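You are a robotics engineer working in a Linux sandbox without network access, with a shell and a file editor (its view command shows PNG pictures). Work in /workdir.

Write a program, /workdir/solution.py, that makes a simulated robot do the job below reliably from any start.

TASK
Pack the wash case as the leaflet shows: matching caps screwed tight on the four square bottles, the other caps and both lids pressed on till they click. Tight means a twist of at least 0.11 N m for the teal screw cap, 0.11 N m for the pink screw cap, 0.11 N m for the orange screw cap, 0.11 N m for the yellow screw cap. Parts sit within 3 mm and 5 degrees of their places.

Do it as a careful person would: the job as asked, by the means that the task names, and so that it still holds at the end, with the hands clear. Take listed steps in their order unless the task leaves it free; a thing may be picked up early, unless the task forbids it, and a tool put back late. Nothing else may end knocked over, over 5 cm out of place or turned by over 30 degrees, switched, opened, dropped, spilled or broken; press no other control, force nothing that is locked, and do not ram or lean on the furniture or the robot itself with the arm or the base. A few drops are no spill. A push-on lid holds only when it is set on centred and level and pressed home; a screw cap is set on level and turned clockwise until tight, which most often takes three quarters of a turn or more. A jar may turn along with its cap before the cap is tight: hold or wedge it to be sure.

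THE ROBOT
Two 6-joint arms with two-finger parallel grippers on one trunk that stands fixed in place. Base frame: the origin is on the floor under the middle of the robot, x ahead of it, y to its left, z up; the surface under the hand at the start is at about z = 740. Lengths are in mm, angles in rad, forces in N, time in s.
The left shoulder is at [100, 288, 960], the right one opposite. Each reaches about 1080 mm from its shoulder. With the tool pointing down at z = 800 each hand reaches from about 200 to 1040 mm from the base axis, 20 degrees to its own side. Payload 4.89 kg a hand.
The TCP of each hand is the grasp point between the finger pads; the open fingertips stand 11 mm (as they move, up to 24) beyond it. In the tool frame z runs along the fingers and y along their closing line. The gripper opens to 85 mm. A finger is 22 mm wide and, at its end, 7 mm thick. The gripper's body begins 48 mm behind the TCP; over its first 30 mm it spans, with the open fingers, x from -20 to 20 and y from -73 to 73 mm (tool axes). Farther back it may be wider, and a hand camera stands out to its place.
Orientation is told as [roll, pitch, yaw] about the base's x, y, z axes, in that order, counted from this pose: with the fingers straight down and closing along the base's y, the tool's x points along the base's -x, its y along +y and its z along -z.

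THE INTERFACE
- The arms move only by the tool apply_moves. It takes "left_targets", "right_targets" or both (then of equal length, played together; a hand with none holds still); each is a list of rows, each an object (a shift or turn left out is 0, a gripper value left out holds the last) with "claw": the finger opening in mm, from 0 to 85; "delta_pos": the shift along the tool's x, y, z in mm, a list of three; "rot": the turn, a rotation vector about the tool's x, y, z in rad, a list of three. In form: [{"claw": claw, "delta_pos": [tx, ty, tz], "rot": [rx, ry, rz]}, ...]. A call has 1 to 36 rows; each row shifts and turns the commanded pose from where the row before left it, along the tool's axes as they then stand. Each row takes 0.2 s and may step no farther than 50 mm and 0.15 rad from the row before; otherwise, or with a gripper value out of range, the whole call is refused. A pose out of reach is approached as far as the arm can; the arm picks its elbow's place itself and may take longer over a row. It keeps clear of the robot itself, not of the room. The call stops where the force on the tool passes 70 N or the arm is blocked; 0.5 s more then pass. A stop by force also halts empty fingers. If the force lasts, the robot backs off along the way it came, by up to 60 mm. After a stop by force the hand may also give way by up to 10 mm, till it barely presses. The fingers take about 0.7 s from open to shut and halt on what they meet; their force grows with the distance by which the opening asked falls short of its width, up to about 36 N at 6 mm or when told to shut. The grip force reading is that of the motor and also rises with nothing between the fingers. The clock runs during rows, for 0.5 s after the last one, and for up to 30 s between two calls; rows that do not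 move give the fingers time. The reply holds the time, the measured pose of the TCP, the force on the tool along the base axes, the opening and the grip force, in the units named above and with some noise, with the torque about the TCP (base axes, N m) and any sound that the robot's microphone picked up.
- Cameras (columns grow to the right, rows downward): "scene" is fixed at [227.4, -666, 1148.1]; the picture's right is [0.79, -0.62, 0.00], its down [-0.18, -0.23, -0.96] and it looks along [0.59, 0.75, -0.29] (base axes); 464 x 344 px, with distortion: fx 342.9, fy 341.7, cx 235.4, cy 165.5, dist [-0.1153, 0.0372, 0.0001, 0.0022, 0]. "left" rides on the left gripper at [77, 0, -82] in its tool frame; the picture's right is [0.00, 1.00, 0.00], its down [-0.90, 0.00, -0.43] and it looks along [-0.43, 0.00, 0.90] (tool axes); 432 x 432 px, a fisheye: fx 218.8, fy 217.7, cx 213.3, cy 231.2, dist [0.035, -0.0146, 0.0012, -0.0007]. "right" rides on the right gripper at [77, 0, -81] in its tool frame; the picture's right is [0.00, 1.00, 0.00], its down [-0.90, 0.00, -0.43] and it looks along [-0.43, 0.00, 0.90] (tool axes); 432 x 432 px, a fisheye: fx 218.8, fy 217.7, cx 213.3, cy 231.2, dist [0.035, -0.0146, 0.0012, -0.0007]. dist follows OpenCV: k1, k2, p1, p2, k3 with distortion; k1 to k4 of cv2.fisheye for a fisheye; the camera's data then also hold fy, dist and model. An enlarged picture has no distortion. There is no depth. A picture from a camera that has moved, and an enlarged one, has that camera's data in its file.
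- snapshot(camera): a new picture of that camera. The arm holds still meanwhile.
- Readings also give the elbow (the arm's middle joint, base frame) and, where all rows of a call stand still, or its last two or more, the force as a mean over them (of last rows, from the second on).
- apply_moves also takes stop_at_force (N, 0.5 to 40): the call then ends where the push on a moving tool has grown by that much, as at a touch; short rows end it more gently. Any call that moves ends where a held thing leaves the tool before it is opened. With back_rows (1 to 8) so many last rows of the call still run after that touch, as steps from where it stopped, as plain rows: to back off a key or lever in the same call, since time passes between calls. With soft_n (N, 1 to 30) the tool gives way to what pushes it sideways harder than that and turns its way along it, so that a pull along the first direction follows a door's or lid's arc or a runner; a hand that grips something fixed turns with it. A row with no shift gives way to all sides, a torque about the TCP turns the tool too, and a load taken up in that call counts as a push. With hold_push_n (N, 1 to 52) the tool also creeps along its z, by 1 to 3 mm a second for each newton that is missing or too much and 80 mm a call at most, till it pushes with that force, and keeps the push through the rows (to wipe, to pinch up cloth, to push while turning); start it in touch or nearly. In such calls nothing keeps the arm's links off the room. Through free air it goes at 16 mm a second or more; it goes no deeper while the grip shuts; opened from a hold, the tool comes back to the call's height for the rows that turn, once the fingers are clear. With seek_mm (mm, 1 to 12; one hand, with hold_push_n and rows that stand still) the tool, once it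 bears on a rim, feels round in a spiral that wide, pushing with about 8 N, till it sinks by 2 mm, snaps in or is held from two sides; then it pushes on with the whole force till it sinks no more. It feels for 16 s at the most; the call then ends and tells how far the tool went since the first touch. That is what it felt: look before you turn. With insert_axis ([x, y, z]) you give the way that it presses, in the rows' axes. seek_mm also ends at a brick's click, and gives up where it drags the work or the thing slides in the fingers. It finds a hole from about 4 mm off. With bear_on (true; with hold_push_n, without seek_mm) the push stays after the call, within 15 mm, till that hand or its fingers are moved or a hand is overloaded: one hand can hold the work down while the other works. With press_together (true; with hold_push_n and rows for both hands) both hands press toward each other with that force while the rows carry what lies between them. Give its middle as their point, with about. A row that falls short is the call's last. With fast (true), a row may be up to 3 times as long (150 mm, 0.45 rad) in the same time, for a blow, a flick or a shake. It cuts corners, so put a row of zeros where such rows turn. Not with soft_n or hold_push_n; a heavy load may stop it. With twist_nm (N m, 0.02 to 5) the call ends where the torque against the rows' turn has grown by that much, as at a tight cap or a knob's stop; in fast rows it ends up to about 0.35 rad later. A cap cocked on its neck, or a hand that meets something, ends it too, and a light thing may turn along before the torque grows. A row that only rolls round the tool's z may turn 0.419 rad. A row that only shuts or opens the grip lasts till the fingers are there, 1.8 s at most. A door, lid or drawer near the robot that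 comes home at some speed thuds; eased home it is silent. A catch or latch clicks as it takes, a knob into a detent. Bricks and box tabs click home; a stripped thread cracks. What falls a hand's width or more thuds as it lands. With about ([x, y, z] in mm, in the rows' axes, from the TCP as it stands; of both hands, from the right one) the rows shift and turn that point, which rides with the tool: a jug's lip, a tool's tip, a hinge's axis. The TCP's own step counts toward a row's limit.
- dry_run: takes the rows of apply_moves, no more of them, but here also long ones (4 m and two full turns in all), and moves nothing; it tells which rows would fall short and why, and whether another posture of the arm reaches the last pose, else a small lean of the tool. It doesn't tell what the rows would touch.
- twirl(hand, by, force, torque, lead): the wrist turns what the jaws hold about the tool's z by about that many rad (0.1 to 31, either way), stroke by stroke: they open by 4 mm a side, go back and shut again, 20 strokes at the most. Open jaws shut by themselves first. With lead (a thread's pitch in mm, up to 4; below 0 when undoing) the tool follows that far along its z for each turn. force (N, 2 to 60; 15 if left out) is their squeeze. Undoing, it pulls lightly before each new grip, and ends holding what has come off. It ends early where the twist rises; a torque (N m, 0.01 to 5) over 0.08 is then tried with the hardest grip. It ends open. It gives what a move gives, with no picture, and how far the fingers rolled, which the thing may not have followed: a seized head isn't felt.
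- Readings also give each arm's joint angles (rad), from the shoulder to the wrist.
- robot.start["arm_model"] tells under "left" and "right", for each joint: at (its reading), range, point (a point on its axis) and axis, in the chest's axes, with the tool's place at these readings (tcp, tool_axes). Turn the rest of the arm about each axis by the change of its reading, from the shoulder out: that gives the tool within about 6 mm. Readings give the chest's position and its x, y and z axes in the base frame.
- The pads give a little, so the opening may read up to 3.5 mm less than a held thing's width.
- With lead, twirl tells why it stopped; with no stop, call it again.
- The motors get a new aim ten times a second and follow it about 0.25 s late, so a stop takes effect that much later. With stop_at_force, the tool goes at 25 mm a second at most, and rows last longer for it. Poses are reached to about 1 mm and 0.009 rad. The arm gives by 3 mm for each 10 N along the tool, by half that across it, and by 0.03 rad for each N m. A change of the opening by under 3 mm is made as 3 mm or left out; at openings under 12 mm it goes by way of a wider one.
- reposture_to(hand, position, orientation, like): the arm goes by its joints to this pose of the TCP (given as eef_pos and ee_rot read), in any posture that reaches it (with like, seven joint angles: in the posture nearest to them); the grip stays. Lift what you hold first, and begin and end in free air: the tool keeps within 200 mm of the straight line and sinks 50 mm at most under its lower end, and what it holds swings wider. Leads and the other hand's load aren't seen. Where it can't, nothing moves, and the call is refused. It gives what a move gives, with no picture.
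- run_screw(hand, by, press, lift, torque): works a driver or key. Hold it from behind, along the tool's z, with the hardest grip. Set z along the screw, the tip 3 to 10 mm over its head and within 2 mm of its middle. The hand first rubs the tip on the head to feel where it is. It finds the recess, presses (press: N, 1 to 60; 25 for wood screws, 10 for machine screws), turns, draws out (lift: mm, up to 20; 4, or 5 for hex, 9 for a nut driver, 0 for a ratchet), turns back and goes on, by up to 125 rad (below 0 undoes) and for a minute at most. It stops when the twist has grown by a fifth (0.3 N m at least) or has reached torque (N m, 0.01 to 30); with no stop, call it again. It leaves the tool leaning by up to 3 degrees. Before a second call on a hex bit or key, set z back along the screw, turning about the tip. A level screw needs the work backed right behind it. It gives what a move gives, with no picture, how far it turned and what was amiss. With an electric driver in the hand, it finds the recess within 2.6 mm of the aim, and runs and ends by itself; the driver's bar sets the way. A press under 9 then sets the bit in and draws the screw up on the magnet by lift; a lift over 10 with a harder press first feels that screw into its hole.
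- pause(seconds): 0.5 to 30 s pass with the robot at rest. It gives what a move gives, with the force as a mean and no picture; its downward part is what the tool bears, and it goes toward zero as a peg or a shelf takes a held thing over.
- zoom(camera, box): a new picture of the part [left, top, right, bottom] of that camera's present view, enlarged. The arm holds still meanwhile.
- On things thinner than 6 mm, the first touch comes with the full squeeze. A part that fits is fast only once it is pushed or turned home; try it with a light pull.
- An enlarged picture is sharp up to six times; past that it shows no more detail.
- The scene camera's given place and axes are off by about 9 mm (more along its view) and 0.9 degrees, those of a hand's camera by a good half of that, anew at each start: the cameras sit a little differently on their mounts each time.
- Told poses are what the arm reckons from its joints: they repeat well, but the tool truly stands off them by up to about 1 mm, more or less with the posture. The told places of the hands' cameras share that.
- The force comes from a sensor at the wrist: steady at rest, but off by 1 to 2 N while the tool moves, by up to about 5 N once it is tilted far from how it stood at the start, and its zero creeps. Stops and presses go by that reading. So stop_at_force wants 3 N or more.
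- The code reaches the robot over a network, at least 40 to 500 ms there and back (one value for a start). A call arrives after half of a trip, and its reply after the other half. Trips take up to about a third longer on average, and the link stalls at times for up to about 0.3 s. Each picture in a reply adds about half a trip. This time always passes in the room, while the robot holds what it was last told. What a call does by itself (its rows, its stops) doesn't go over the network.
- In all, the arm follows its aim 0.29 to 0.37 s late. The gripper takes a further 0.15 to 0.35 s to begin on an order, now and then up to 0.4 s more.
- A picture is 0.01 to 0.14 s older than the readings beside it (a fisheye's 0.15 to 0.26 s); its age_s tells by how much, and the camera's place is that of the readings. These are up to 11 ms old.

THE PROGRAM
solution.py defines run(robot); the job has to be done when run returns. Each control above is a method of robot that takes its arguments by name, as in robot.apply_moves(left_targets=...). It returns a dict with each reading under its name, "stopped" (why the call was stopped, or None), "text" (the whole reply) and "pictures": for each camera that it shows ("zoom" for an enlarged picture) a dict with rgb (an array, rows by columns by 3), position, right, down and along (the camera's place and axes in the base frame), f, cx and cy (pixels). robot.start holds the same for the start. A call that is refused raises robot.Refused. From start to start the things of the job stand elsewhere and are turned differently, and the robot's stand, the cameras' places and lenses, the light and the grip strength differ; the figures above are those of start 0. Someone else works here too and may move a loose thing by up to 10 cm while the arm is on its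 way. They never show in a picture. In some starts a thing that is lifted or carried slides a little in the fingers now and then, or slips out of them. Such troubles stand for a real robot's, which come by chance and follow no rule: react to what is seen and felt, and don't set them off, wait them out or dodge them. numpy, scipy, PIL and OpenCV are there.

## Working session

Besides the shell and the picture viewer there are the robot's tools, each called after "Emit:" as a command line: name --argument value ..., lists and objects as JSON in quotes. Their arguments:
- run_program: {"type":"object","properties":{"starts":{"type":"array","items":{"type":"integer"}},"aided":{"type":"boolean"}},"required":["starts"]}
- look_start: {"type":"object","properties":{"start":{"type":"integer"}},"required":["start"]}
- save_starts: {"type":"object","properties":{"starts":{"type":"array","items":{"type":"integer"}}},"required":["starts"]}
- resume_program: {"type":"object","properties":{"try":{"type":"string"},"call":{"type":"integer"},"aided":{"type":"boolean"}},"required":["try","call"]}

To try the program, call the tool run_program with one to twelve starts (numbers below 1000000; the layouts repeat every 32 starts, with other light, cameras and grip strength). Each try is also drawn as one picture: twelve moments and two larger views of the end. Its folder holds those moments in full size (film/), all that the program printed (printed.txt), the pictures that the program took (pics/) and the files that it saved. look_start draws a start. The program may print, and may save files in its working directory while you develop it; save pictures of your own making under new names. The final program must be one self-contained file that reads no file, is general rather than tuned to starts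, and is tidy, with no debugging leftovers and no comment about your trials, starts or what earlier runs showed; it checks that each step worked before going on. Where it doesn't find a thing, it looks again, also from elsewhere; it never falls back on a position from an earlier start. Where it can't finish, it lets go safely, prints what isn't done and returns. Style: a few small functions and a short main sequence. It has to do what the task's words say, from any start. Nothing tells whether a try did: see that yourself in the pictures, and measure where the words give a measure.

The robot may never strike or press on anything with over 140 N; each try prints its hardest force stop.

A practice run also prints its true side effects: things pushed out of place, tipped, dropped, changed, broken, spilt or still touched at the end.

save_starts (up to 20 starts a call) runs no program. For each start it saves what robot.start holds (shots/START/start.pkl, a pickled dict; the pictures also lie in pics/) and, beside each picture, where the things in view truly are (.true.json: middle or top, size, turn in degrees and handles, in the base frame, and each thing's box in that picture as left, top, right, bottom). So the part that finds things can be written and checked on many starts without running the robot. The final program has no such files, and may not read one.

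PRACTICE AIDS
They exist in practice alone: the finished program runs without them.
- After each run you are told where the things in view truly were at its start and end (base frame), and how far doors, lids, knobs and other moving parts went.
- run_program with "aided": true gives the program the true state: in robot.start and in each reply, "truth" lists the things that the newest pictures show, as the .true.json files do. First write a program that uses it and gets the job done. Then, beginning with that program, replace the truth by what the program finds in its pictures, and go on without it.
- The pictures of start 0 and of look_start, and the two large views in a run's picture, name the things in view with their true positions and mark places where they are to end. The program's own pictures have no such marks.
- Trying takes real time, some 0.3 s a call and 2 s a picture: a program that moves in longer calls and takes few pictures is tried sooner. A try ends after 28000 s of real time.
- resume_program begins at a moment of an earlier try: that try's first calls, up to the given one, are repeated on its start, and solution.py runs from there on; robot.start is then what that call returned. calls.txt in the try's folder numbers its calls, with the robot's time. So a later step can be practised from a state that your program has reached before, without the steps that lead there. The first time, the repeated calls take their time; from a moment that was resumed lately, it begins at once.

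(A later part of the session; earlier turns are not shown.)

Emit:
run_program --starts '[130,131,132,133,134,135,136,137,138,139,140,141]'

```text
start 130: the program ran to its end; ended at 1496 s after 586 calls; force stops 0; side effects: none; picture: runs/024_start130/film.png
truly, at the start (base frame, mm): wash case middle [765.0, -12.0, 754.0], turned -90.0 degrees; shampoo bottle middle [707.0, 303.0, 776.0], turned 96.0 degrees; conditioner bottle middle [580.0, 125.0, 776.0], turned -44.0 degrees; shower gel bottle middle [673.0, 194.0, 776.0], turned -138.0 degrees; lotion bottle middle [538.0, 276.0, 776.0], turned 7.0 degrees; spray bottle middle [886.0, 239.0, 777.0], turned -123.0 degrees; cream pot middle [809.0, 278.0, 762.0], turned -166.0 degrees; travel toothbrush middle [1008.0, 229.0, 785.0], turned -98.0 degrees; lip balm middle [610.0, 410.0, 771.0], turned -50.0 degrees; soap case middle [618.0, -81.0, 769.0], turned 49.0 degrees; teal screw cap middle [842.0, 171.0, 749.0], turned 114.0 degrees; pink screw cap middle [877.0, 340.0, 749.0], turned -5.0 degrees; orange screw cap middle [790.0, 154.0, 749.0], turned 94.0 degrees; yellow screw cap middle [1086.0, 254.0, 749.0], turned -110.0 degrees; purple spray cap middle [892.0, 89.0, 753.0], turned -5.0 degrees; white pot lid middle [932.0, -72.0, 747.0], turned -43.0 degrees
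truly, at the end (base frame, mm): wash case middle [763.0, -12.0, 754.0], turned -89.0 degrees; shampoo bottle middle [792.0, 76.0, 782.0], turned 89.0 degrees; conditioner bottle middle [793.0, 18.0, 782.0], turned -91.0 degrees; shower gel bottle middle [794.0, -40.0, 782.0], turned -91.0 degrees; lotion bottle middle [795.0, -98.0, 782.0], turned 89.0 degrees; spray bottle middle [730.0, 85.0, 783.0], turned -167.0 degrees; cream pot middle [731.0, 29.0, 768.0], turned -121.0 degrees; travel toothbrush middle [732.0, -23.0, 791.0], turned 84.0 degrees; lip balm middle [733.0, -64.0, 777.0], turned -124.0 degrees; soap case middle [733.0, -109.0, 775.0], turned 92.0 degrees; teal screw cap middle [792.0, 76.0, 815.0], turned 38.0 degrees; pink screw cap middle [793.0, 18.0, 815.0], turned -52.0 degrees; orange screw cap middle [794.0, -40.0, 815.0], turned 115.0 degrees; yellow screw cap middle [795.0, -98.0, 815.0], turned 99.0 degrees; purple spray cap middle [730.0, 85.0, 813.0], turned -49.0 degrees; white pot lid middle [731.0, 29.0, 790.0], turned 107.0 degrees
The wash case is packed.

start 131: the program ran to its end; ended at 1247 s after 567 calls; force stops 0; side effects: none; picture: runs/024_start131/film.png
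truly, at the start (base frame, mm): wash case middle [597.0, -9.0, 754.0], turned -149.0 degrees; shampoo bottle middle [627.0, 187.0, 776.0], turned -125.0 degrees; conditioner bottle middle [824.0, 99.0, 776.0], turned 26.0 degrees; shower gel bottle middle [797.0, 34.0, 776.0], turned -29.0 degrees; lotion bottle middle [695.0, 319.0, 776.0], turned 67.0 degrees; spray bottle middle [559.0, 292.0, 777.0], turned -40.0 degrees; cream pot middle [613.0, 417.0, 762.0], turned -28.0 degrees; travel toothbrush middle [894.0, 280.0, 785.0], turned -75.0 degrees; lip balm middle [881.0, 152.0, 771.0], turned 117.0 degrees; soap case middle [793.0, -94.0, 769.0], turned -151.0 degrees; teal screw cap middle [756.0, 233.0, 749.0], turned 114.0 degrees; pink screw cap middle [754.0, 457.0, 749.0], turned -171.0 degrees; orange screw cap middle [719.0, -179.0, 749.0], turned 140.0 degrees; yellow screw cap middle [834.0, 171.0, 749.0], turned -175.0 degrees; purple spray cap middle [890.0, 95.0, 753.0], turned -156.0 degrees; white pot lid middle [888.0, -65.0, 747.0], turned 140.0 degrees
truly, at the end (base frame, mm): wash case middle [597.0, -10.0, 754.0], turned -149.0 degrees; shampoo bottle middle [687.0, 9.0, 782.0], turned -152.0 degrees; conditioner bottle middle [637.0, -21.0, 782.0], turned 28.0 degrees; shower gel bottle middle [587.0, -50.0, 782.0], turned 28.0 degrees; lotion bottle middle [537.0, -80.0, 782.0], turned 118.0 degrees; spray bottle middle [665.0, 67.0, 783.0], turned 4.0 degrees; cream pot middle [617.0, 39.0, 768.0], turned 97.0 degrees; travel toothbrush middle [572.0, 13.0, 791.0], turned -122.0 degrees; lip balm middle [535.0, -9.0, 777.0], turned 133.0 degrees; soap case middle [497.0, -31.0, 775.0], turned -149.0 degrees; teal screw cap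 middle [687.0, 9.0, 815.0], turned 112.0 degrees; pink screw cap middle [637.0, -21.0, 815.0], turned -67.0 degrees; orange screw cap middle [587.0, -50.0, 815.0], turned -143.0 degrees; yellow screw cap middle [537.0, -80.0, 815.0], turned -161.0 degrees; purple spray cap middle [665.0, 67.0, 813.0], turned -136.0 degrees; white pot lid middle [617.0, 39.0, 790.0], turned -20.0 degrees
spray bottle: the part slipped out of the fingers
The wash case is packed.

start 132: the program ran to its end; ended at 1163 s after 516 calls; force stops 0; side effects: none; picture: runs/024_start132/film.png
truly, at the start (base frame, mm): wash case middle [677.0, -67.0, 754.0], turned -16.0 degrees; shampoo bottle middle [599.0, 73.0, 776.0], turned 153.0 degrees; conditioner bottle middle [790.0, 338.0, 776.0], turned -42.0 degrees; shower gel bottle middle [686.0, 68.0, 776.0], turned 83.0 degrees; lotion bottle middle [652.0, 180.0, 776.0], turned 125.0 degrees; spray bottle middle [879.0, 254.0, 777.0], turned 132.0 degrees; cream pot middle [665.0, 350.0, 762.0], turned -57.0 degrees; travel toothbrush middle [857.0, 323.0, 785.0], turned -104.0 degrees; lip balm middle [770.0, 437.0, 771.0], turned 157.0 degrees; soap case middle [819.0, 201.0, 769.0], turned 140.0 degrees; teal screw cap middle [738.0, 251.0, 749.0], turned -166.0 degrees; pink screw cap middle [834.0, -199.0, 749.0], turned 173.0 degrees; orange screw cap middle [903.0, -23.0, 749.0], turned 61.0 degrees; yellow screw cap middle [817.0, 121.0, 749.0], turned -175.0 degrees; purple spray cap middle [888.0, 56.0, 753.0], turned -148.0 degrees; white pot lid middle [732.0, 148.0, 747.0], turned -150.0 degrees
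truly, at the end (base frame, mm): wash case middle [676.0, -67.0, 754.0], turned -16.0 degrees; shampoo bottle middle [600.0, -14.0, 782.0], turned 162.0 degrees; conditioner bottle middle [656.0, -30.0, 782.0], turned -18.0 degrees; shower gel bottle middle [712.0, -46.0, 782.0], turned 72.0 degrees; lotion bottle middle [768.0, -62.0, 782.0], turned 72.0 degrees; spray bottle middle [573.0, -71.0, 783.0], turned 161.0 degrees; cream pot middle [626.0, -87.0, 768.0], turned -114.0 degrees; travel toothbrush middle [677.0, -100.0, 791.0], turned -165.0 degrees; lip balm middle [716.0, -112.0, 777.0], turned -99.0 degrees; soap case middle [761.0, -124.0, 775.0], turned -16.0 degrees; teal screw cap middle [600.0, -14.0, 815.0], turned 165.0 degrees; pink screw cap middle [656.0, -30.0, 815.0], turned -101.0 degrees; orange screw cap middle [712.0, -46.0, 815.0], turned -163.0 degrees; yellow screw cap middle [768.0, -62.0, 815.0], turned 92.0 degrees; purple spray cap middle [573.0, -71.0, 813.0], turned 62.0 degrees; white pot lid middle [626.0, -87.0, 790.0], turned -121.0 degrees
The wash case is packed.

start 133: the program ran to its end; ended at 1589 s after 648 calls; force stops 0; side effects: none; picture: runs/024_start133/film.png
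truly, at the start (base frame, mm): wash case middle [766.0, -11.0, 754.0], turned -91.0 degrees; shampoo bottle middle [597.0, 440.0, 776.0], turned 114.0 degrees; conditioner bottle middle [964.0, 407.0, 776.0], turned -20.0 degrees; shower gel bottle middle [832.0, 167.0, 776.0], turned 147.0 degrees; lotion bottle middle [742.0, 451.0, 776.0], turned 106.0 degrees; spray bottle middle [736.0, 187.0, 777.0], turned -151.0 degrees; cream pot middle [898.0, 490.0, 762.0], turned 171.0 degrees; travel toothbrush middle [870.0, 367.0, 785.0], turned -111.0 degrees; lip balm middle [744.0, 336.0, 771.0], turned 46.0 degrees; soap case middle [706.0, 280.0, 769.0], turned -176.0 degrees; teal screw cap middle [907.0, 80.0, 749.0], turned -26.0 degrees; pink screw cap middle [582.0, 299.0, 749.0], turned 168.0 degrees; orange screw cap middle [847.0, 231.0, 749.0], turned -129.0 degrees; yellow screw cap middle [817.0, 310.0, 749.0], turned -148.0 degrees; purple spray cap middle [601.0, 87.0, 753.0], turned -10.0 degrees; white pot lid middle [917.0, -62.0, 747.0], turned -110.0 degrees
truly, at the end (base frame, mm): wash case middle [765.0, -11.0, 754.0], turned -91.0 degrees; shampoo bottle middle [796.0, 75.0, 782.0], turned 87.0 degrees; conditioner bottle middle [795.0, 17.0, 782.0], turned -93.0 degrees; shower gel bottle middle [794.0, -41.0, 782.0], turned 87.0 degrees; lotion bottle middle [794.0, -99.0, 782.0], turned -93.0 degrees; spray bottle middle [734.0, 87.0, 783.0], turned 172.0 degrees; cream pot middle [733.0, 30.0, 768.0], turned 34.0 degrees; travel toothbrush middle [732.0, -20.0, 791.0], turned -127.0 degrees; lip balm middle [733.0, -64.0, 777.0], turned -74.0 degrees; soap case middle [731.0, -108.0, 775.0], turned -91.0 degrees; teal screw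 cap middle [796.0, 75.0, 815.0], turned -148.0 degrees; pink screw cap middle [795.0, 17.0, 815.0], turned 106.0 degrees; orange screw cap middle [794.0, -41.0, 815.0], turned -175.0 degrees; yellow screw cap middle [794.0, -99.0, 815.0], turned -147.0 degrees; purple spray cap middle [734.0, 87.0, 813.0], turned -114.0 degrees; white pot lid middle [733.0, 30.0, 790.0], turned 42.0 degrees
teal screw cap: it is not where it was seen
teal screw cap: it is not to be seen in the fingers
yellow screw cap: it is not to be seen in the fingers
The wash case is packed.

start 134: the program ran to its end; ended at 1341 s after 474 calls; force stops 0; side effects: none; picture: runs/024_start134/film.png
truly, at the start (base frame, mm): wash case middle [622.0, -5.0, 754.0], turned 92.0 degrees; shampoo bottle middle [717.0, 250.0, 776.0], turned 93.0 degrees; conditioner bottle middle [1017.0, 297.0, 776.0], turned 66.0 degrees; shower gel bottle middle [857.0, 269.0, 776.0], turned 45.0 degrees; lotion bottle middle [843.0, -69.0, 776.0], turned -37.0 degrees; spray bottle middle [721.0, 309.0, 777.0], turned 151.0 degrees; cream pot middle [492.0, 184.0, 762.0], turned -79.0 degrees; travel toothbrush middle [800.0, 267.0, 785.0], turned -120.0 degrees; lip balm middle [919.0, 173.0, 771.0], turned 32.0 degrees; soap case middle [765.0, 48.0, 769.0], turned 82.0 degrees; teal screw cap middle [880.0, 76.0, 749.0], turned -3.0 degrees; pink screw cap middle [709.0, 362.0, 749.0], turned 151.0 degrees; orange screw cap middle [747.0, 115.0, 749.0], turned 158.0 degrees; yellow screw cap middle [782.0, -55.0, 749.0], turned -76.0 degrees; purple spray cap middle [878.0, -150.0, 753.0], turned 127.0 degrees; white pot lid middle [805.0, 119.0, 747.0], turned -13.0 degrees
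truly, at the end (base frame, mm): wash case middle [622.0, -5.0, 754.0], turned 92.0 degrees; shampoo bottle middle [595.0, -93.0, 782.0], turned 179.0 degrees; conditioner bottle middle [593.0, -35.0, 782.0], turned 179.0 degrees; shower gel bottle middle [591.0, 23.0, 782.0], turned 89.0 degrees; lotion bottle middle [590.0, 81.0, 782.0], turned -1.0 degrees; spray bottle middle [721.0, 309.0, 777.0], turned 151.0 degrees; cream pot middle [433.0, 190.0, 762.0], turned -79.0 degrees; travel toothbrush middle [654.0, 6.0, 791.0], turned -134.0 degrees; lip balm middle [919.0, 173.0, 771.0], turned 32.0 degrees; soap case middle [765.0, 48.0, 769.0], turned 82.0 degrees; teal screw cap middle [595.0, -93.0, 815.0], turned -49.0 degrees; pink screw cap middle [593.0, -35.0, 815.0], turned 165.0 degrees; orange screw cap middle [591.0, 23.0, 815.0], turned 142.0 degrees; yellow screw cap middle [590.0, 81.0, 815.0], turned -48.0 degrees; purple spray cap middle [878.0, -150.0, 753.0], turned 127.0 degrees; green toothbrush cap middle [946.0, 275.0, 751.0], turned 12.0 degrees
shower gel bottle: the part slipped out of the fingers
cream pot: it is not where it was seen
cream pot: the right arm did not get there: out of reach
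cream pot: the right arm did not get there: out of reach
cream pot: the right arm did not get there: out of reach
cream pot: the right arm did not get there: out of reach
cream pot: the right arm did not get there: out of reach
cream pot: the right arm did not get there: out of reach
Not done: cream pot, spray bottle, soap case, lip balm, green tube cap, white pot lid, purple spray cap, clear lid

start 135: the program ran to its end; ended at 1471 s after 641 calls; force stops 0; side effects: none; picture: runs/024_start135/film.png
truly, at the start (base frame, mm): wash case middle [658.0, 2.0, 754.0], turned -81.0 degrees; shampoo bottle middle [758.0, 388.0, 776.0], turned 58.0 degrees; conditioner bottle middle [428.0, 132.0, 776.0], turned 89.0 degrees; shower gel bottle middle [458.0, 245.0, 776.0], turned 69.0 degrees; lotion bottle middle [683.0, 433.0, 776.0], turned -74.0 degrees; spray bottle middle [512.0, 333.0, 777.0], turned 157.0 degrees; cream pot middle [778.0, 83.0, 762.0], turned 86.0 degrees; travel toothbrush middle [803.0, 332.0, 785.0], turned -119.0 degrees; lip balm middle [509.0, 110.0, 771.0], turned -139.0 degrees; soap case middle [993.0, 265.0, 769.0], turned 51.0 degrees; teal screw cap middle [605.0, 217.0, 749.0], turned -21.0 degrees; pink screw cap middle [528.0, -41.0, 749.0], turned -104.0 degrees; orange screw cap middle [828.0, -21.0, 749.0], turned -61.0 degrees; yellow screw cap middle [774.0, 7.0, 749.0], turned -164.0 degrees; purple spray cap middle [699.0, -175.0, 753.0], turned -99.0 degrees; white pot lid middle [803.0, -119.0, 747.0], turned 166.0 degrees
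truly, at the end (base frame, mm): wash case middle [658.0, 2.0, 754.0], turned -81.0 degrees; shampoo bottle middle [675.0, 92.0, 782.0], turned 96.0 degrees; conditioner bottle middle [684.0, 35.0, 782.0], turned 6.0 degrees; shower gel bottle middle [692.0, -22.0, 782.0], turned 6.0 degrees; lotion bottle middle [701.0, -80.0, 782.0], turned 96.0 degrees; spray bottle middle [613.0, 94.0, 783.0], turned 120.0 degrees; cream pot middle [621.0, 39.0, 768.0], turned 65.0 degrees; travel toothbrush middle [628.0, -12.0, 791.0], turned -126.0 degrees; lip balm middle [635.0, -55.0, 777.0], turned -115.0 degrees; soap case middle [641.0, -98.0, 775.0], turned 98.0 degrees; teal screw cap middle [675.0, 92.0, 815.0], turned -85.0 degrees; pink screw cap middle [684.0, 35.0, 815.0], turned -46.0 degrees; orange screw cap middle [692.0, -22.0, 815.0], turned -10.0 degrees; yellow screw cap middle [701.0, -80.0, 815.0], turned -126.0 degrees; purple spray cap middle [613.0, 94.0, 813.0], turned 46.0 degrees; white pot lid middle [621.0, 39.0, 790.0], turned 99.0 degrees
teal screw cap: it is not to be seen in the fingers
pink screw cap: it is not to be seen in the fingers
The wash case is packed.

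start 136: the program ran to its end; ended at 1447 s after 648 calls; force stops 0; side effects: none; picture: runs/024_start136/film.png
truly, at the start (base frame, mm): wash case middle [793.0, 88.0, 754.0], turned -96.0 degrees; shampoo bottle middle [795.0, 267.0, 776.0], turned -81.0 degrees; conditioner bottle middle [727.0, 382.0, 776.0], turned 88.0 degrees; shower gel bottle middle [660.0, 443.0, 776.0], turned 7.0 degrees; lotion bottle middle [569.0, 367.0, 776.0], turned -12.0 degrees; spray bottle middle [857.0, 264.0, 777.0], turned -124.0 degrees; cream pot middle [996.0, 311.0, 762.0], turned -163.0 degrees; travel toothbrush middle [987.0, 415.0, 785.0], turned -96.0 degrees; lip balm middle [841.0, 389.0, 771.0], turned -119.0 degrees; soap case middle [506.0, 241.0, 769.0], turned 95.0 degrees; teal screw cap middle [721.0, 328.0, 749.0], turned -16.0 degrees; pink screw cap middle [632.0, 149.0, 749.0], turned -50.0 degrees; orange screw cap middle [619.0, 28.0, 749.0], turned -69.0 degrees; yellow screw cap middle [905.0, 449.0, 749.0], turned -141.0 degrees; purple spray cap middle [935.0, 210.0, 753.0], turned -45.0 degrees; white pot lid middle [921.0, -33.0, 747.0], turned -62.0 degrees
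truly, at the end (base frame, mm): wash case middle [793.0, 89.0, 754.0], turned -97.0 degrees; shampoo bottle middle [833.0, 171.0, 782.0], turned -99.0 degrees; conditioner bottle middle [827.0, 114.0, 782.0], turned -9.0 degrees; shower gel bottle middle [820.0, 56.0, 782.0], turned -99.0 degrees; lotion bottle middle [813.0, -1.0, 782.0], turned 171.0 degrees; spray bottle middle [774.0, 190.0, 783.0], turned -11.0 degrees; cream pot middle [767.0, 135.0, 768.0], turned 175.0 degrees; travel toothbrush middle [761.0, 83.0, 791.0], turned -56.0 degrees; lip balm middle [756.0, 40.0, 777.0], turned -66.0 degrees; soap case middle [750.0, -4.0, 775.0], turned 82.0 degrees; teal screw cap middle [833.0, 171.0, 815.0], turned -85.0 degrees; pink screw cap middle [827.0, 114.0, 815.0], turned -105.0 degrees; orange screw cap middle [820.0, 56.0, 815.0], turned -49.0 degrees; yellow screw cap middle [813.0, -1.0, 815.0], turned 169.0 degrees; purple spray cap middle [774.0, 190.0, 813.0], turned -98.0 degrees; white pot lid middle [767.0, 135.0, 790.0], turned 50.0 degrees
lotion bottle: the part slipped out of the fingers
green tube cap: it is not where it was seen
The wash case is packed.

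start 137: the program ran to its end; ended at 1304 s after 547 calls; force stops 0; side effects: none; picture: runs/024_start137/film.png
truly, at the start (base frame, mm): wash case middle [519.0, -27.0, 754.0], turned 127.0 degrees; shampoo bottle middle [914.0, 370.0, 776.0], turned 146.0 degrees; conditioner bottle middle [731.0, 178.0, 776.0], turned 11.0 degrees; shower gel bottle middle [757.0, 447.0, 776.0], turned 91.0 degrees; lotion bottle middle [523.0, 265.0, 776.0], turned 71.0 degrees; spray bottle middle [639.0, 316.0, 777.0], turned -89.0 degrees; cream pot middle [875.0, 291.0, 762.0], turned -46.0 degrees; travel toothbrush middle [720.0, 363.0, 785.0], turned -61.0 degrees; lip balm middle [773.0, 269.0, 771.0], turned 23.0 degrees; soap case middle [646.0, 238.0, 769.0], turned 31.0 degrees; teal screw cap middle [729.0, 308.0, 749.0], turned 73.0 degrees; pink screw cap middle [786.0, 132.0, 749.0], turned -18.0 degrees; orange screw cap middle [813.0, -201.0, 749.0], turned 128.0 degrees; yellow screw cap middle [773.0, -80.0, 749.0], turned -85.0 degrees; purple spray cap middle [795.0, 189.0, 753.0], turned -54.0 degrees; white pot lid middle [712.0, -26.0, 747.0], turned -51.0 degrees
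truly, at the end (base frame, mm): wash case middle [519.0, -27.0, 754.0], turned 127.0 degrees; shampoo bottle middle [547.0, -115.0, 782.0], turned 124.0 degrees; conditioner bottle middle [512.0, -68.0, 782.0], turned -56.0 degrees; shower gel bottle middle [478.0, -21.0, 782.0], turned 124.0 degrees; lotion bottle middle [443.0, 25.0, 782.0], turned 34.0 degrees; spray bottle middle [603.0, -87.0, 783.0], turned -97.0 degrees; cream pot middle [570.0, -41.0, 768.0], turned 36.0 degrees; travel toothbrush middle [540.0, 0.0, 791.0], turned -39.0 degrees; lip balm middle [515.0, 34.0, 777.0], turned 134.0 degrees; soap case middle [487.0, 70.0, 775.0], turned -53.0 degrees; teal screw cap middle [547.0, -115.0, 815.0], turned 77.0 degrees; pink screw cap middle [512.0, -68.0, 815.0], turned 1.0 degrees; orange screw cap middle [478.0, -21.0, 815.0], turned 73.0 degrees; yellow screw cap middle [443.0, 25.0, 815.0], turned -122.0 degrees; purple spray cap middle [603.0, -87.0, 813.0], turned -67.0 degrees; white pot lid middle [570.0, -41.0, 790.0], turned -41.0 degrees
soap case: the part slipped out of the fingers
The wash case is packed.

start 138: the program ran to its end; ended at 1341 s after 590 calls; force stops 0; side effects: none; picture: runs/024_start138/film.png
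truly, at the start (base frame, mm): wash case middle [667.0, 16.0, 754.0], turned -92.0 degrees; shampoo bottle middle [678.0, 197.0, 776.0], turned -1.0 degrees; conditioner bottle middle [477.0, 397.0, 776.0], turned 4.0 degrees; shower gel bottle middle [557.0, 360.0, 776.0], turned 150.0 degrees; lotion bottle middle [773.0, 441.0, 776.0], turned 171.0 degrees; spray bottle middle [893.0, 320.0, 777.0], turned -54.0 degrees; cream pot middle [560.0, 212.0, 762.0], turned -108.0 degrees; travel toothbrush middle [684.0, 292.0, 785.0], turned -57.0 degrees; lip balm middle [758.0, 274.0, 771.0], turned -22.0 degrees; soap case middle [797.0, 141.0, 769.0], turned 178.0 degrees; teal screw cap middle [517.0, 95.0, 749.0], turned -25.0 degrees; pink screw cap middle [773.0, -73.0, 749.0], turned -173.0 degrees; orange screw cap middle [820.0, -146.0, 749.0], turned 53.0 degrees; yellow screw cap middle [849.0, 204.0, 749.0], turned -104.0 degrees; purple spray cap middle [538.0, -83.0, 753.0], turned 81.0 degrees; white pot lid middle [816.0, 44.0, 747.0], turned 144.0 degrees
truly, at the end (base frame, mm): wash case middle [667.0, 17.0, 754.0], turned -92.0 degrees; shampoo bottle middle [700.0, 103.0, 782.0], turned -4.0 degrees; conditioner bottle middle [698.0, 45.0, 782.0], turned -94.0 degrees; shower gel bottle middle [696.0, -13.0, 782.0], turned 86.0 degrees; lotion bottle middle [695.0, -71.0, 782.0], turned -4.0 degrees; spray bottle middle [639.0, 116.0, 783.0], turned -96.0 degrees; cream pot middle [637.0, 59.0, 768.0], turned -108.0 degrees; travel toothbrush middle [634.0, 7.0, 791.0], turned -73.0 degrees; lip balm middle [633.0, -35.0, 777.0], turned -143.0 degrees; soap case middle [632.0, -80.0, 775.0], turned -92.0 degrees; teal screw cap middle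 [700.0, 103.0, 815.0], turned 3.0 degrees; pink screw cap middle [698.0, 45.0, 815.0], turned -87.0 degrees; orange screw cap middle [696.0, -13.0, 815.0], turned 94.0 degrees; yellow screw cap middle [695.0, -71.0, 815.0], turned 177.0 degrees; purple spray cap middle [639.0, 116.0, 813.0], turned 142.0 degrees; white pot lid middle [637.0, 59.0, 790.0], turned 102.0 degrees
lotion bottle: the part slipped out of the fingers
The wash case is packed.

start 139: the program ran to its end; ended at 1339 s after 623 calls; force stops 0; side effects: none; picture: runs/024_start139/film.png
truly, at the start (base frame, mm): wash case middle [602.0, -9.0, 754.0], turned 173.0 degrees; shampoo bottle middle [689.0, 528.0, 776.0], turned -18.0 degrees; conditioner bottle middle [537.0, 340.0, 776.0], turned 118.0 degrees; shower gel bottle middle [666.0, 266.0, 776.0], turned -109.0 degrees; lotion bottle middle [792.0, 117.0, 776.0], turned 163.0 degrees; spray bottle middle [715.0, 423.0, 777.0], turned 147.0 degrees; cream pot middle [684.0, 190.0, 762.0], turned 147.0 degrees; travel toothbrush middle [778.0, 300.0, 785.0], turned -93.0 degrees; lip balm middle [776.0, 214.0, 771.0], turned 43.0 degrees; soap case middle [546.0, 261.0, 769.0], turned -161.0 degrees; teal screw cap middle [888.0, -54.0, 749.0], turned 30.0 degrees; pink screw cap middle [786.0, 456.0, 749.0], turned -138.0 degrees; orange screw cap middle [654.0, 120.0, 749.0], turned -156.0 degrees; yellow screw cap middle [830.0, 202.0, 749.0], turned 142.0 degrees; purple spray cap middle [900.0, 244.0, 753.0], turned 63.0 degrees; white pot lid middle [790.0, 12.0, 747.0], turned 8.0 degrees
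truly, at the end (base frame, mm): wash case middle [602.0, -8.0, 754.0], turned 173.0 degrees; shampoo bottle middle [685.0, -48.0, 782.0], turned -9.0 degrees; conditioner bottle middle [627.0, -42.0, 782.0], turned 81.0 degrees; shower gel bottle middle [570.0, -35.0, 782.0], turned -99.0 degrees; lotion bottle middle [512.0, -28.0, 782.0], turned 171.0 degrees; spray bottle middle [704.0, 11.0, 783.0], turned 170.0 degrees; cream pot middle [648.0, 18.0, 768.0], turned 111.0 degrees; travel toothbrush middle [597.0, 24.0, 791.0], turned -175.0 degrees; lip balm middle [553.0, 29.0, 777.0], turned -3.0 degrees; soap case middle [509.0, 35.0, 775.0], turned 173.0 degrees; teal screw cap middle [685.0, -48.0, 815.0], turned -100.0 degrees; pink screw cap middle [627.0, -42.0, 815.0], turned -165.0 degrees; orange screw cap middle [570.0, -35.0, 815.0], turned -176.0 degrees; yellow screw cap middle [512.0, -28.0, 815.0], turned 96.0 degrees; purple spray cap middle [704.0, 11.0, 813.0], turned 39.0 degrees; white pot lid middle [648.0, 18.0, 790.0], turned 45.0 degrees
green tube cap: the part slipped out of the fingers
The wash case is packed.

start 140: the program ran to its end; ended at 1386 s after 543 calls; force stops 0; side effects: none; picture: runs/024_start140/film.png
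truly, at the start (base frame, mm): wash case middle [615.0, -44.0, 754.0], turned 71.0 degrees; shampoo bottle middle [829.0, 412.0, 776.0], turned -85.0 degrees; conditioner bottle middle [737.0, 455.0, 776.0], turned 141.0 degrees; shower gel bottle middle [695.0, 325.0, 776.0], turned -68.0 degrees; lotion bottle middle [855.0, 192.0, 776.0], turned -171.0 degrees; spray bottle middle [993.0, 297.0, 777.0], turned 113.0 degrees; cream pot middle [943.0, 220.0, 762.0], turned 62.0 degrees; travel toothbrush middle [881.0, 278.0, 785.0], turned -81.0 degrees; lip balm middle [851.0, -38.0, 771.0], turned -175.0 degrees; soap case middle [669.0, 265.0, 769.0], turned 179.0 degrees; teal screw cap middle [912.0, -118.0, 749.0], turned -71.0 degrees; pink screw cap middle [968.0, 384.0, 749.0], turned -136.0 degrees; orange screw cap middle [748.0, 162.0, 749.0], turned 169.0 degrees; yellow screw cap middle [832.0, 34.0, 749.0], turned 124.0 degrees; purple spray cap middle [861.0, 93.0, 753.0], turned 150.0 degrees; white pot lid middle [775.0, 20.0, 747.0], turned -86.0 degrees
truly, at the end (base frame, mm): wash case middle [615.0, -44.0, 754.0], turned 71.0 degrees; shampoo bottle middle [558.0, -116.0, 782.0], turned -22.0 degrees; conditioner bottle middle [577.0, -61.0, 782.0], turned -22.0 degrees; shower gel bottle middle [596.0, -7.0, 782.0], turned -112.0 degrees; lotion bottle middle [616.0, 48.0, 782.0], turned 68.0 degrees; spray bottle middle [613.0, -148.0, 783.0], turned -27.0 degrees; cream pot middle [632.0, -94.0, 768.0], turned -154.0 degrees; travel toothbrush middle [649.0, -45.0, 791.0], turned -115.0 degrees; lip balm middle [662.0, -6.0, 777.0], turned -150.0 degrees; soap case middle [678.0, 36.0, 775.0], turned -109.0 degrees; teal screw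 cap middle [558.0, -116.0, 815.0], turned 117.0 degrees; pink screw cap middle [577.0, -61.0, 815.0], turned 128.0 degrees; orange screw cap middle [596.0, -7.0, 815.0], turned 102.0 degrees; yellow screw cap middle [616.0, 48.0, 815.0], turned 72.0 degrees; purple spray cap middle [613.0, -148.0, 813.0], turned 86.0 degrees; white pot lid middle [632.0, -94.0, 790.0], turned -152.0 degrees
The wash case is packed.

start 141: the program ran to its end; ended at 1485 s after 601 calls; force stops 0; side effects: none; picture: runs/024_start141/film.png
truly, at the start (base frame, mm): wash case middle [718.0, 104.0, 754.0], turned -91.0 degrees; shampoo bottle middle [776.0, 498.0, 776.0], turned 21.0 degrees; conditioner bottle middle [613.0, 385.0, 776.0], turned -88.0 degrees; shower gel bottle middle [896.0, 461.0, 776.0], turned 151.0 degrees; lotion bottle middle [849.0, 326.0, 776.0], turned -7.0 degrees; spray bottle middle [841.0, 143.0, 777.0], turned -171.0 degrees; cream pot middle [549.0, 308.0, 762.0], turned 94.0 degrees; travel toothbrush middle [838.0, 412.0, 785.0], turned -77.0 degrees; lip balm middle [899.0, 145.0, 771.0], turned -150.0 degrees; soap case middle [693.0, 486.0, 769.0], turned 132.0 degrees; teal screw cap middle [540.0, 87.0, 749.0], turned -112.0 degrees; pink screw cap middle [761.0, 307.0, 749.0], turned -56.0 degrees; orange screw cap middle [620.0, -80.0, 749.0], turned 131.0 degrees; yellow screw cap middle [714.0, 316.0, 749.0], turned -93.0 degrees; purple spray cap middle [886.0, 90.0, 753.0], turned 121.0 degrees; white pot lid middle [899.0, -33.0, 747.0], turned 16.0 degrees
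truly, at the end (base frame, mm): wash case middle [718.0, 104.0, 754.0], turned -91.0 degrees; shampoo bottle middle [749.0, 190.0, 782.0], turned 87.0 degrees; conditioner bottle middle [748.0, 132.0, 782.0], turned 176.0 degrees; shower gel bottle middle [747.0, 74.0, 782.0], turned -4.0 degrees; lotion bottle middle [746.0, 16.0, 782.0], turned 176.0 degrees; spray bottle middle [688.0, 202.0, 783.0], turned 170.0 degrees; cream pot middle [687.0, 146.0, 768.0], turned 50.0 degrees; travel toothbrush middle [685.0, 95.0, 791.0], turned -108.0 degrees; lip balm middle [684.0, 53.0, 777.0], turned 104.0 degrees; soap case middle [684.0, 7.0, 775.0], turned 89.0 degrees; teal screw cap middle [749.0, 190.0, 815.0], turned -156.0 degrees; pink screw cap middle [748.0, 132.0, 815.0], turned -115.0 degrees; orange screw cap middle [747.0, 74.0, 815.0], turned 128.0 degrees; yellow screw cap middle [746.0, 16.0, 815.0], turned -154.0 degrees; purple spray cap middle [688.0, 202.0, 813.0], turned 75.0 degrees; white pot lid middle [687.0, 146.0, 790.0], turned 165.0 degrees
green tube cap: the part slipped out of the fingers
The wash case is packed.
```

```bash
cd /workdir && grep -n -A14 '== pack cream pot' runs/024_start134/log.txt | cut -c1-260 | head -90
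```

```text
202: 902 == pack cream pot
203- 902  - examine cream pot
204- 913    EXAMINE cream pot #101 6 guesses q=0.57 [492.17 183.88 761.97] axis [-0. -0.  1.] up [0. 0. 1.] true None
205- 913  - choose_grip cream pot
206- 913    grip left 9 [ 0.   0.  47.1] fingers [ 0.  0. -1.] yaw [ 0.   -0.   -0.26] axis [-0. -0.  1.]
207- 920    FIT look_at cream pot #102 q=0.47 d [-0.42 -0.9   0.02] deg [0. 0. 0.] at [491.8 183.  762. ]
208- 925    FIT look_at cream pot #103 q=0.00 d [0. 0. 0.] deg [0. 0. 0.] at [491.8 183.  762. ]
209- 925 !! TROUBLE cream pot it is not where it was seen
210- 925  - let_go
211- 927 == survey
212- 958    FIT find_case wash case #107 q=0.80 d [ 1.69  2.34 -0.01] deg [ 0.    0.   -3.21] at [621.7  -5.7 753.9]
213- 971    mounts [array([-1.78,  0.56,  4.03, -3.45, -4.86, -2.02]), array([-6.15,  4.9 ,  0.43, -3.03, -3.72, -0.94])]
214- 971    found [('cream pot', [433, 191, 762]), ('spray bottle', [720, 309, 777]), ('soap case', [764, 47, 769]), ('lip balm', [919, 173, 771]), ('green tube cap', [944, 275, 751]), ('white pot lid', [803, 118, 747]), ('purple spray cap', [877, -151, 753]),
215: 971 == pack cream pot
216- 971  - examine cream pot
217- 986    travel>move t=1005.4 r [279.  202.9 889. ] w 85.2 F [-1.  -0.7  1.8] Mz 0.03 | right hand out of reach, approached as far as the arm can: row 10 (row 10: the arm would meet the other arm; short by 15.0 mm and 0.087 rad)
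218- 986 !! TROUBLE cream pot the right arm did not get there: out of reach
219- 986  - let_go
220- 986 == survey
221-1016    FIT find_case wash case #118 q=0.79 d [ 1.72  2.56 -0.01] deg [ 0.    0.   -3.23] at [621.7  -5.4 753.9]
222-1018    FIT agreement cream pot #118 q=0.25 d [ 0.45 -0.06 -0.  ] deg [-0.  0.  0.] at [433.6 190.7 761.7]
223-1032    mounts [array([-1.78,  0.56,  4.03, -3.45, -4.86, -2.02]), array([-6.15,  4.9 ,  0.43, -3.03, -3.72, -0.94])]
224-1032    found [('cream pot', [433, 191, 762]), ('spray bottle', [720, 309, 777]), ('soap case', [764, 47, 769]), ('lip balm', [919, 173, 771]), ('green tube cap', [944, 275, 751]), ('white pot lid', [803, 118, 747]), ('purple spray cap', [877, -150, 753]),
225:1032 == pack cream pot
226-1032  - examine cream pot
227-1049    travel>move t=1072.0 r [280.4 203.3 889.6] w 85.2 F [-0.5 -0.8  1.9] Mz 0.03 | right hand out of reach, approached as far as the arm can: row 10 (row 10: the arm would meet the other arm; short by 15.0 mm and 0.087 rad)
228-1049 !! TROUBLE cream pot the right arm did not get there: out of reach
229-1049  - let_go
230-1049 == survey
231-1078    FIT find_case wash case #129 q=0.79 d [ 1.67  2.49 -0.02] deg [-0.   0.  -3.2] at [621.7  -5.5 753.9]
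232-1079    FIT agreement cream pot #129 q=0.25 d [-0.09 -0.76  0.  ] deg [-0.  0.  0.] at [433.2 190.3 761.8]
233-1092    mounts [array([-1.78,  0.56,  4.03, -3.45, -4.86, -2.02]), array([-6.15,  4.9 ,  0.43, -3.03, -3.72, -0.94])]
234-1092    found [('cream pot', [433, 191, 762]), ('spray bottle', [720, 309, 777]), ('soap case', [764, 47, 769]), ('lip balm', [919, 173, 771]), ('green tube cap', [944, 275, 751]), ('white pot lid', [803, 118, 747]), ('purple spray cap', [877, -150, 753]),
235:1092 == pack cream pot
236-1092  - examine cream pot
237-1107    travel>move t=1137.6 r [280.  202.3 890.3] w 85.2 F [-0.1 -0.9  1.4] Mz 0.04 | right hand out of reach, approached as far as the arm can: row 10 (row 10: the arm would meet the other arm; short by 15.0 mm and 0.087 rad)
238-1107 !! TROUBLE cream pot the right arm did not get there: out of reach
239-1107  - let_go
240-1107 == survey
241-1136    FIT find_case wash case #140 q=0.79 d [ 1.73  2.5  -0.02] deg [ 0.    0.   -3.19] at [621.7  -5.5 753.9]
242-1137    FIT agreement cream pot #140 q=0.25 d [ 0.85 -0.77 -0.  ] deg [-0.  0.  0.] at [433.5 190.5 761.7]
243-1150    mounts [array([-1.78,  0.56,  4.03, -3.45, -4.86, -2.02]), array([-6.15,  4.9 ,  0.43, -3.03, -3.72, -0.94])]
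244-1150    found [('cream pot', [434, 190, 762]), ('spray bottle', [720, 309, 777]), ('soap case', [764, 47, 769]), ('lip balm', [919, 173, 771]), ('green tube cap', [944, 275, 751]), ('white pot lid', [803, 118, 747]), ('purple spray cap', [878, -150, 753]),
245:1150 == pack cream pot
246-1150  - examine cream pot
247-1166    travel>move t=1204.0 r [279.9 203.  888.4] w 85.2 F [-0.1 -0.6  1.8] Mz 0.04 | right hand out of reach, approached as far as the arm can: row 10 (row 10: the arm would meet the other arm; short by 15.0 mm and 0.087 rad)
248-1166 !! TROUBLE cream pot the right arm did not get there: out of reach
249-1166  - let_go
250-1166 == survey
251-1196    FIT find_case wash case #151 q=0.80 d [ 1.78 -1.47 -0.01] deg [-0.    0.   -3.19] at [621.8  -5.5 753.9]
252-1197    FIT agreement cream pot #151 q=0.25 d [-0.36  0.56 -0.  ] deg [-0.  0.  0.] at [433.2 190.6 761.7]
253-1209    mounts [array([-1.78,  0.56,  4.03, -3.45, -4.86, -2.02]), array([-6.15,  4.9 ,  0.43, -3.03, -3.72, -0.94])]
254-1209    found [('cream pot', [433, 191, 762]), ('spray bottle', [720, 309, 777]), ('soap case', [764, 47, 769]), ('lip balm', [919, 173, 771]), ('green tube cap', [944, 275, 751]), ('white pot lid', [803, 118, 747]), ('purple spray cap', [877, -150, 753]),
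255:1209 == pack cream pot
256-1209  - examine cream pot
257-1225    travel>move t=1269.0 r [279.2 202.7 888.9] w 85.2 F [-0.3 -0.4  1.7] Mz 0.04 | right hand out of reach, approached as far as the arm can: row 10 (row 10: the arm would meet the other arm; short by 15.0 mm and 0.087 rad)
258-1225 !! TROUBLE cream pot the right arm did not get there: out of reach
259-1225  - let_go
260-1225 == survey
261-1254    FIT find_case wash case #162 q=0.80 d [ 1.74  2.49 -0.02] deg [ 0.    0.   -3.26] at [621.7  -5.5 753.9]
262-1255    FIT agreement cream pot #162 q=0.26 d [ 0.25 -0.18  0.  ] deg [-0.  0.  0.] at [433.1 191.  761.8]
263-1267    mounts [array([-1.78,  0.56,  4.03, -3.45, -4.86, -2.02]), array([-6.15,  4.9 ,  0.43, -3.03, -3.72, -0.94])]
264-1267    found [('cream pot', [433, 191, 762]), ('spray bottle', [720, 309, 777]), ('soap case', [764, 47, 769]), ('lip balm', [919, 173, 771]), ('green tube cap', [945, 275, 751]), ('white pot lid', [804, 118, 747]), ('purple spray cap', [878, -150, 753]),
265:1267 == pack cream pot
266-1267  - examine cream pot
267-1283    travel>move t=1334.3 r [279.2 202.5 889.6] w 85.2 F [-0.3 -0.5  1.8] Mz 0.03 | right hand out of reach, approached as far as the arm can: row 10 (row 10: the arm would meet the other arm; short by 15.0 mm and 0.087 rad)
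268-1283 !! TROUBLE cream pot the right arm did not get there: out of reach
269-1283  - let_go
270-1287 END
```

```bash
cd /workdir && grep -h -B9 'TROUBLE' runs/024_start133/log.txt runs/024_start135/log.txt | cut -c1-200; cat show.py
```

```text
 235    sink>feel t=279.3 l [792.8 -95.1 803.7] w 32.8 F [ 0.6 -0.4  1.1] Mz 0.0 | stopped in row 14 (left hand): the force on the tool changed by as much as was asked; the commanded pose now lies on 
 238    FIT look_at_case wash case #48 q=0.84 d [-0.25  0.22  0.  ] deg [-0.   -0.   -0.08] at [763.1 -11.4 754. ]
 239    FIT offset_from_home lotion bottle #49 q=0.79 d [-0.55  0.56  0.04] deg [ 0.   -0.   -0.02] at [791.5 -98.1 782.2]
 239    FIT offset_from_home lotion bottle #49 q=0.82 d [-0.55  0.1   1.84] deg [ 0.3  -0.07  0.01] at [791.5 -98.6 784. ]
 239 == pack teal screw cap
 239  - choose_grip teal screw cap
 240    grip left 9 [-3.21  1.85 29.32] fingers [ 0.22 -0.13 -0.97] yaw [-0.13 -0.23  2.62] axis [-0. -0.  1.]
 243    FIT look_at teal screw cap #50 q=0.72 d [-0.73 -0.61 -0.01] deg [0. 0. 0.] at [904.3  79.5 748.9]
 248    FIT look_at teal screw cap #51 q=0.00 d [0. 0. 0.] deg [0. 0. 0.] at [904.3  79.5 748.9]
 248 !! TROUBLE teal screw cap it is not where it was seen
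--
 304    EXAMINE teal screw cap #63 5 guesses q=0.78 [875.03  28.86 748.97] axis [-0. -0.  1.] up [0. 0. 1.] true None
 304  - find_open_end teal screw cap
 309    FIT look_at teal screw cap #64 q=0.94 d [-1.42 -0.57 -0.  ] deg [ 0. -0. -0.] at [873.6  28.3 749. ]
 309    hollow 17.8 0.01
 309  - choose_grip teal screw cap
 310    grip left 9 [-3.21  1.85 29.32] fingers [ 0.22 -0.13 -0.97] yaw [-0.13 -0.23 -0.52] axis [-0. -0.  1.]
 314    FIT look_at teal screw cap #65 q=0.63 d [ 0.61  0.68 -0.  ] deg [ 0. -0. -0.] at [874.2  29.  749. ]
 319    FIT look_at teal screw cap #66 q=0.75 d [0.06 0.18 0.01] deg [ 0. -0.  0.] at [874.3  29.2 749. ]
 324    FIT look_at_grip teal screw cap #67 q=0.00 d [0. 0. 0.] deg [0. 0. 0.] at [874.1  28.9 749. ]
 324 !! TROUBLE teal screw cap it is not to be seen in the fingers
--
 758    FIT offset_from_home orange screw cap #102 q=1.00 d [0.03 0.1  0.13] deg [-0.03 -0.06 -0.  ] at [792.9 -40.8 815. ]
 758 == pack yellow screw cap
 758  - choose_grip yellow screw cap
 758    grip left 9 [ 0.   0.  27.3] fingers [ 0.  0. -1.] yaw [ 0. -0. -0.] axis [-0. -0.  1.]
 761    FIT look_at yellow screw cap #103 q=0.91 d [ 1.1  -0.08  0.  ] deg [-0.  0. -0.] at [815.5 309.9 748.9]
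 766    FIT look_at yellow screw cap #104 q=0.89 d [-0.13  0.48  0.04] deg [ 0.  0. -0.] at [815.4 310.4 748.9]
 770    FIT look_at_grip yellow screw cap #105 q=0.90 d [0.08 0.31 0.01] deg [-0.  0. -0.] at [815.4 310.9 748.9]
 778    FIT look_in_hand yellow screw cap #106 q=0.00 d [ 0.  0. -0.] deg [-0. -0.  0.] at [791.8 -99.5 867.2]
 778    FIT look_in_hand yellow screw cap #106 q=0.00 d [-0.01  0.   -0.19] deg [-0.   -0.01  0.  ] at [791.8 -99.5 867.4]
 778 !! TROUBLE yellow screw cap it is not to be seen in the fingers
--
 226    FIT offset_from_home lotion bottle #49 q=0.82 d [ 0.36 -0.13  1.52] deg [0.13 0.56 0.21] at [700.8 -79.  783.8]
 226 == pack teal screw cap
 226  - choose_grip teal screw cap
 227    grip left 9 [ 0.   0.  27.3] fingers [ 0.  0. -1.] yaw [-0. -0.  0.] axis [-0.  0.  1.]
 231    FIT look_at teal screw cap #50 q=0.65 d [ 0.65 -0.07 -0.  ] deg [ 0. -0.  0.] at [605.  217.3 748.9]
 234    FIT look_at teal screw cap #51 q=0.78 d [-0.48  0.11  0.01] deg [ 0. -0. -0.] at [604.5 217.4 748.9]
 238    FIT look_at_grip teal screw cap #52 q=0.77 d [0.42 0.72 0.01] deg [-0. -0.  0.] at [605.  217.2 748.9]
 245    FIT look_in_hand teal screw cap #53 q=0.00 d [-0.  0.  0.] deg [0. 0. 0.] at [674.1  93.3 869.1]
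 245    FIT look_in_hand teal screw cap #53 q=0.00 d [-0.  0.  0.] deg [0. 0. 0.] at [674.1  93.3 869.1]
 245 !! TROUBLE teal screw cap it is not to be seen in the fingers
--
 447    FIT offset_from_home teal screw cap #71 q=0.93 d [0.09 0.02 0.28] deg [ 0.05 -0.1  -0.  ] at [675.2  93.3 815.2]
 447 == pack pink screw cap
 448  - choose_grip pink screw cap
 448    grip left 9 [-0.   0.  27.3] fingers [ 0.  0. -1.] yaw [ 0.    0.   -0.52] axis [ 0. -0.  1.]
 451    FIT look_at pink screw cap #72 q=0.69 d [-0.46  0.5   0.  ] deg [-0. -0. -0.] at [528.4 -40.7 748.9]
 455    FIT look_at pink screw cap #73 q=0.84 d [-0.26  0.21  0.03] deg [-0.  0.  0.] at [528.1 -40.5 748.9]
 459    FIT look_at_grip pink screw cap #74 q=0.73 d [0.7  0.97 0.01] deg [-0. -0. -0.] at [529.2 -40.  748.9]
 466    FIT look_in_hand pink screw cap #75 q=0.00 d [0. 0. 0.] deg [ 0.  0. -0.] at [683.8  35.6 870.6]
 466    FIT look_in_hand pink screw cap #75 q=0.00 d [ 0.02 -0.    0.1 ] deg [ 0.  0. -0.] at [683.7  35.6 870.5]
 466 !! TROUBLE pink screw cap it is not to be seen in the fingers
# show.py run n n n ... : logged views with the fitted outlines
from lib import *
import sys
def logged(run):
    V,cams,L=load(glob.glob(f'/workdir/runs/{run}*/log.pkl')[0])
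    for h in cams: cams[h].mount,cams[h].wood=L[-1]['cams'][h]
    return V,cams,L
def scene_at(L,n):
    sc=FS()
    for t in (sc.case,sc.leaflet,sc.wall,sc.clutter,*sc.parts): t.pose=L[n]['things'].get(t.name)
    return sc,{t.name:t for t in (sc.case,*sc.parts)}
def picture(V,L,n,sc_=1):
    sc,T=scene_at(L,n); ts=[]
    for who,name,before,after,q in L[n]['fits']: T[name].pose=after; ts.append(T[name])
    return draw(V[n],ts,sc.opaque(),sc=sc_,txt='%d '%n+' '.join('%s %.2f'%(f[1][:8],f[4]) for f in L[n]['fits']))
if __name__=='__main__':
    ims=[]; run=None
    for a in sys.argv[1:]:
        if '_' in a: V,cams,L=logged(a)
        else: ims.append(picture(V,L,int(a)))
    grid(ims,'v/a.png',3 if len(ims)!=4 else 2)
```

```bash
cd /workdir && python3 show.py 024_start133 51 67 106 024_start135 53 75 024_start134 103
```

```text
(no output)
```

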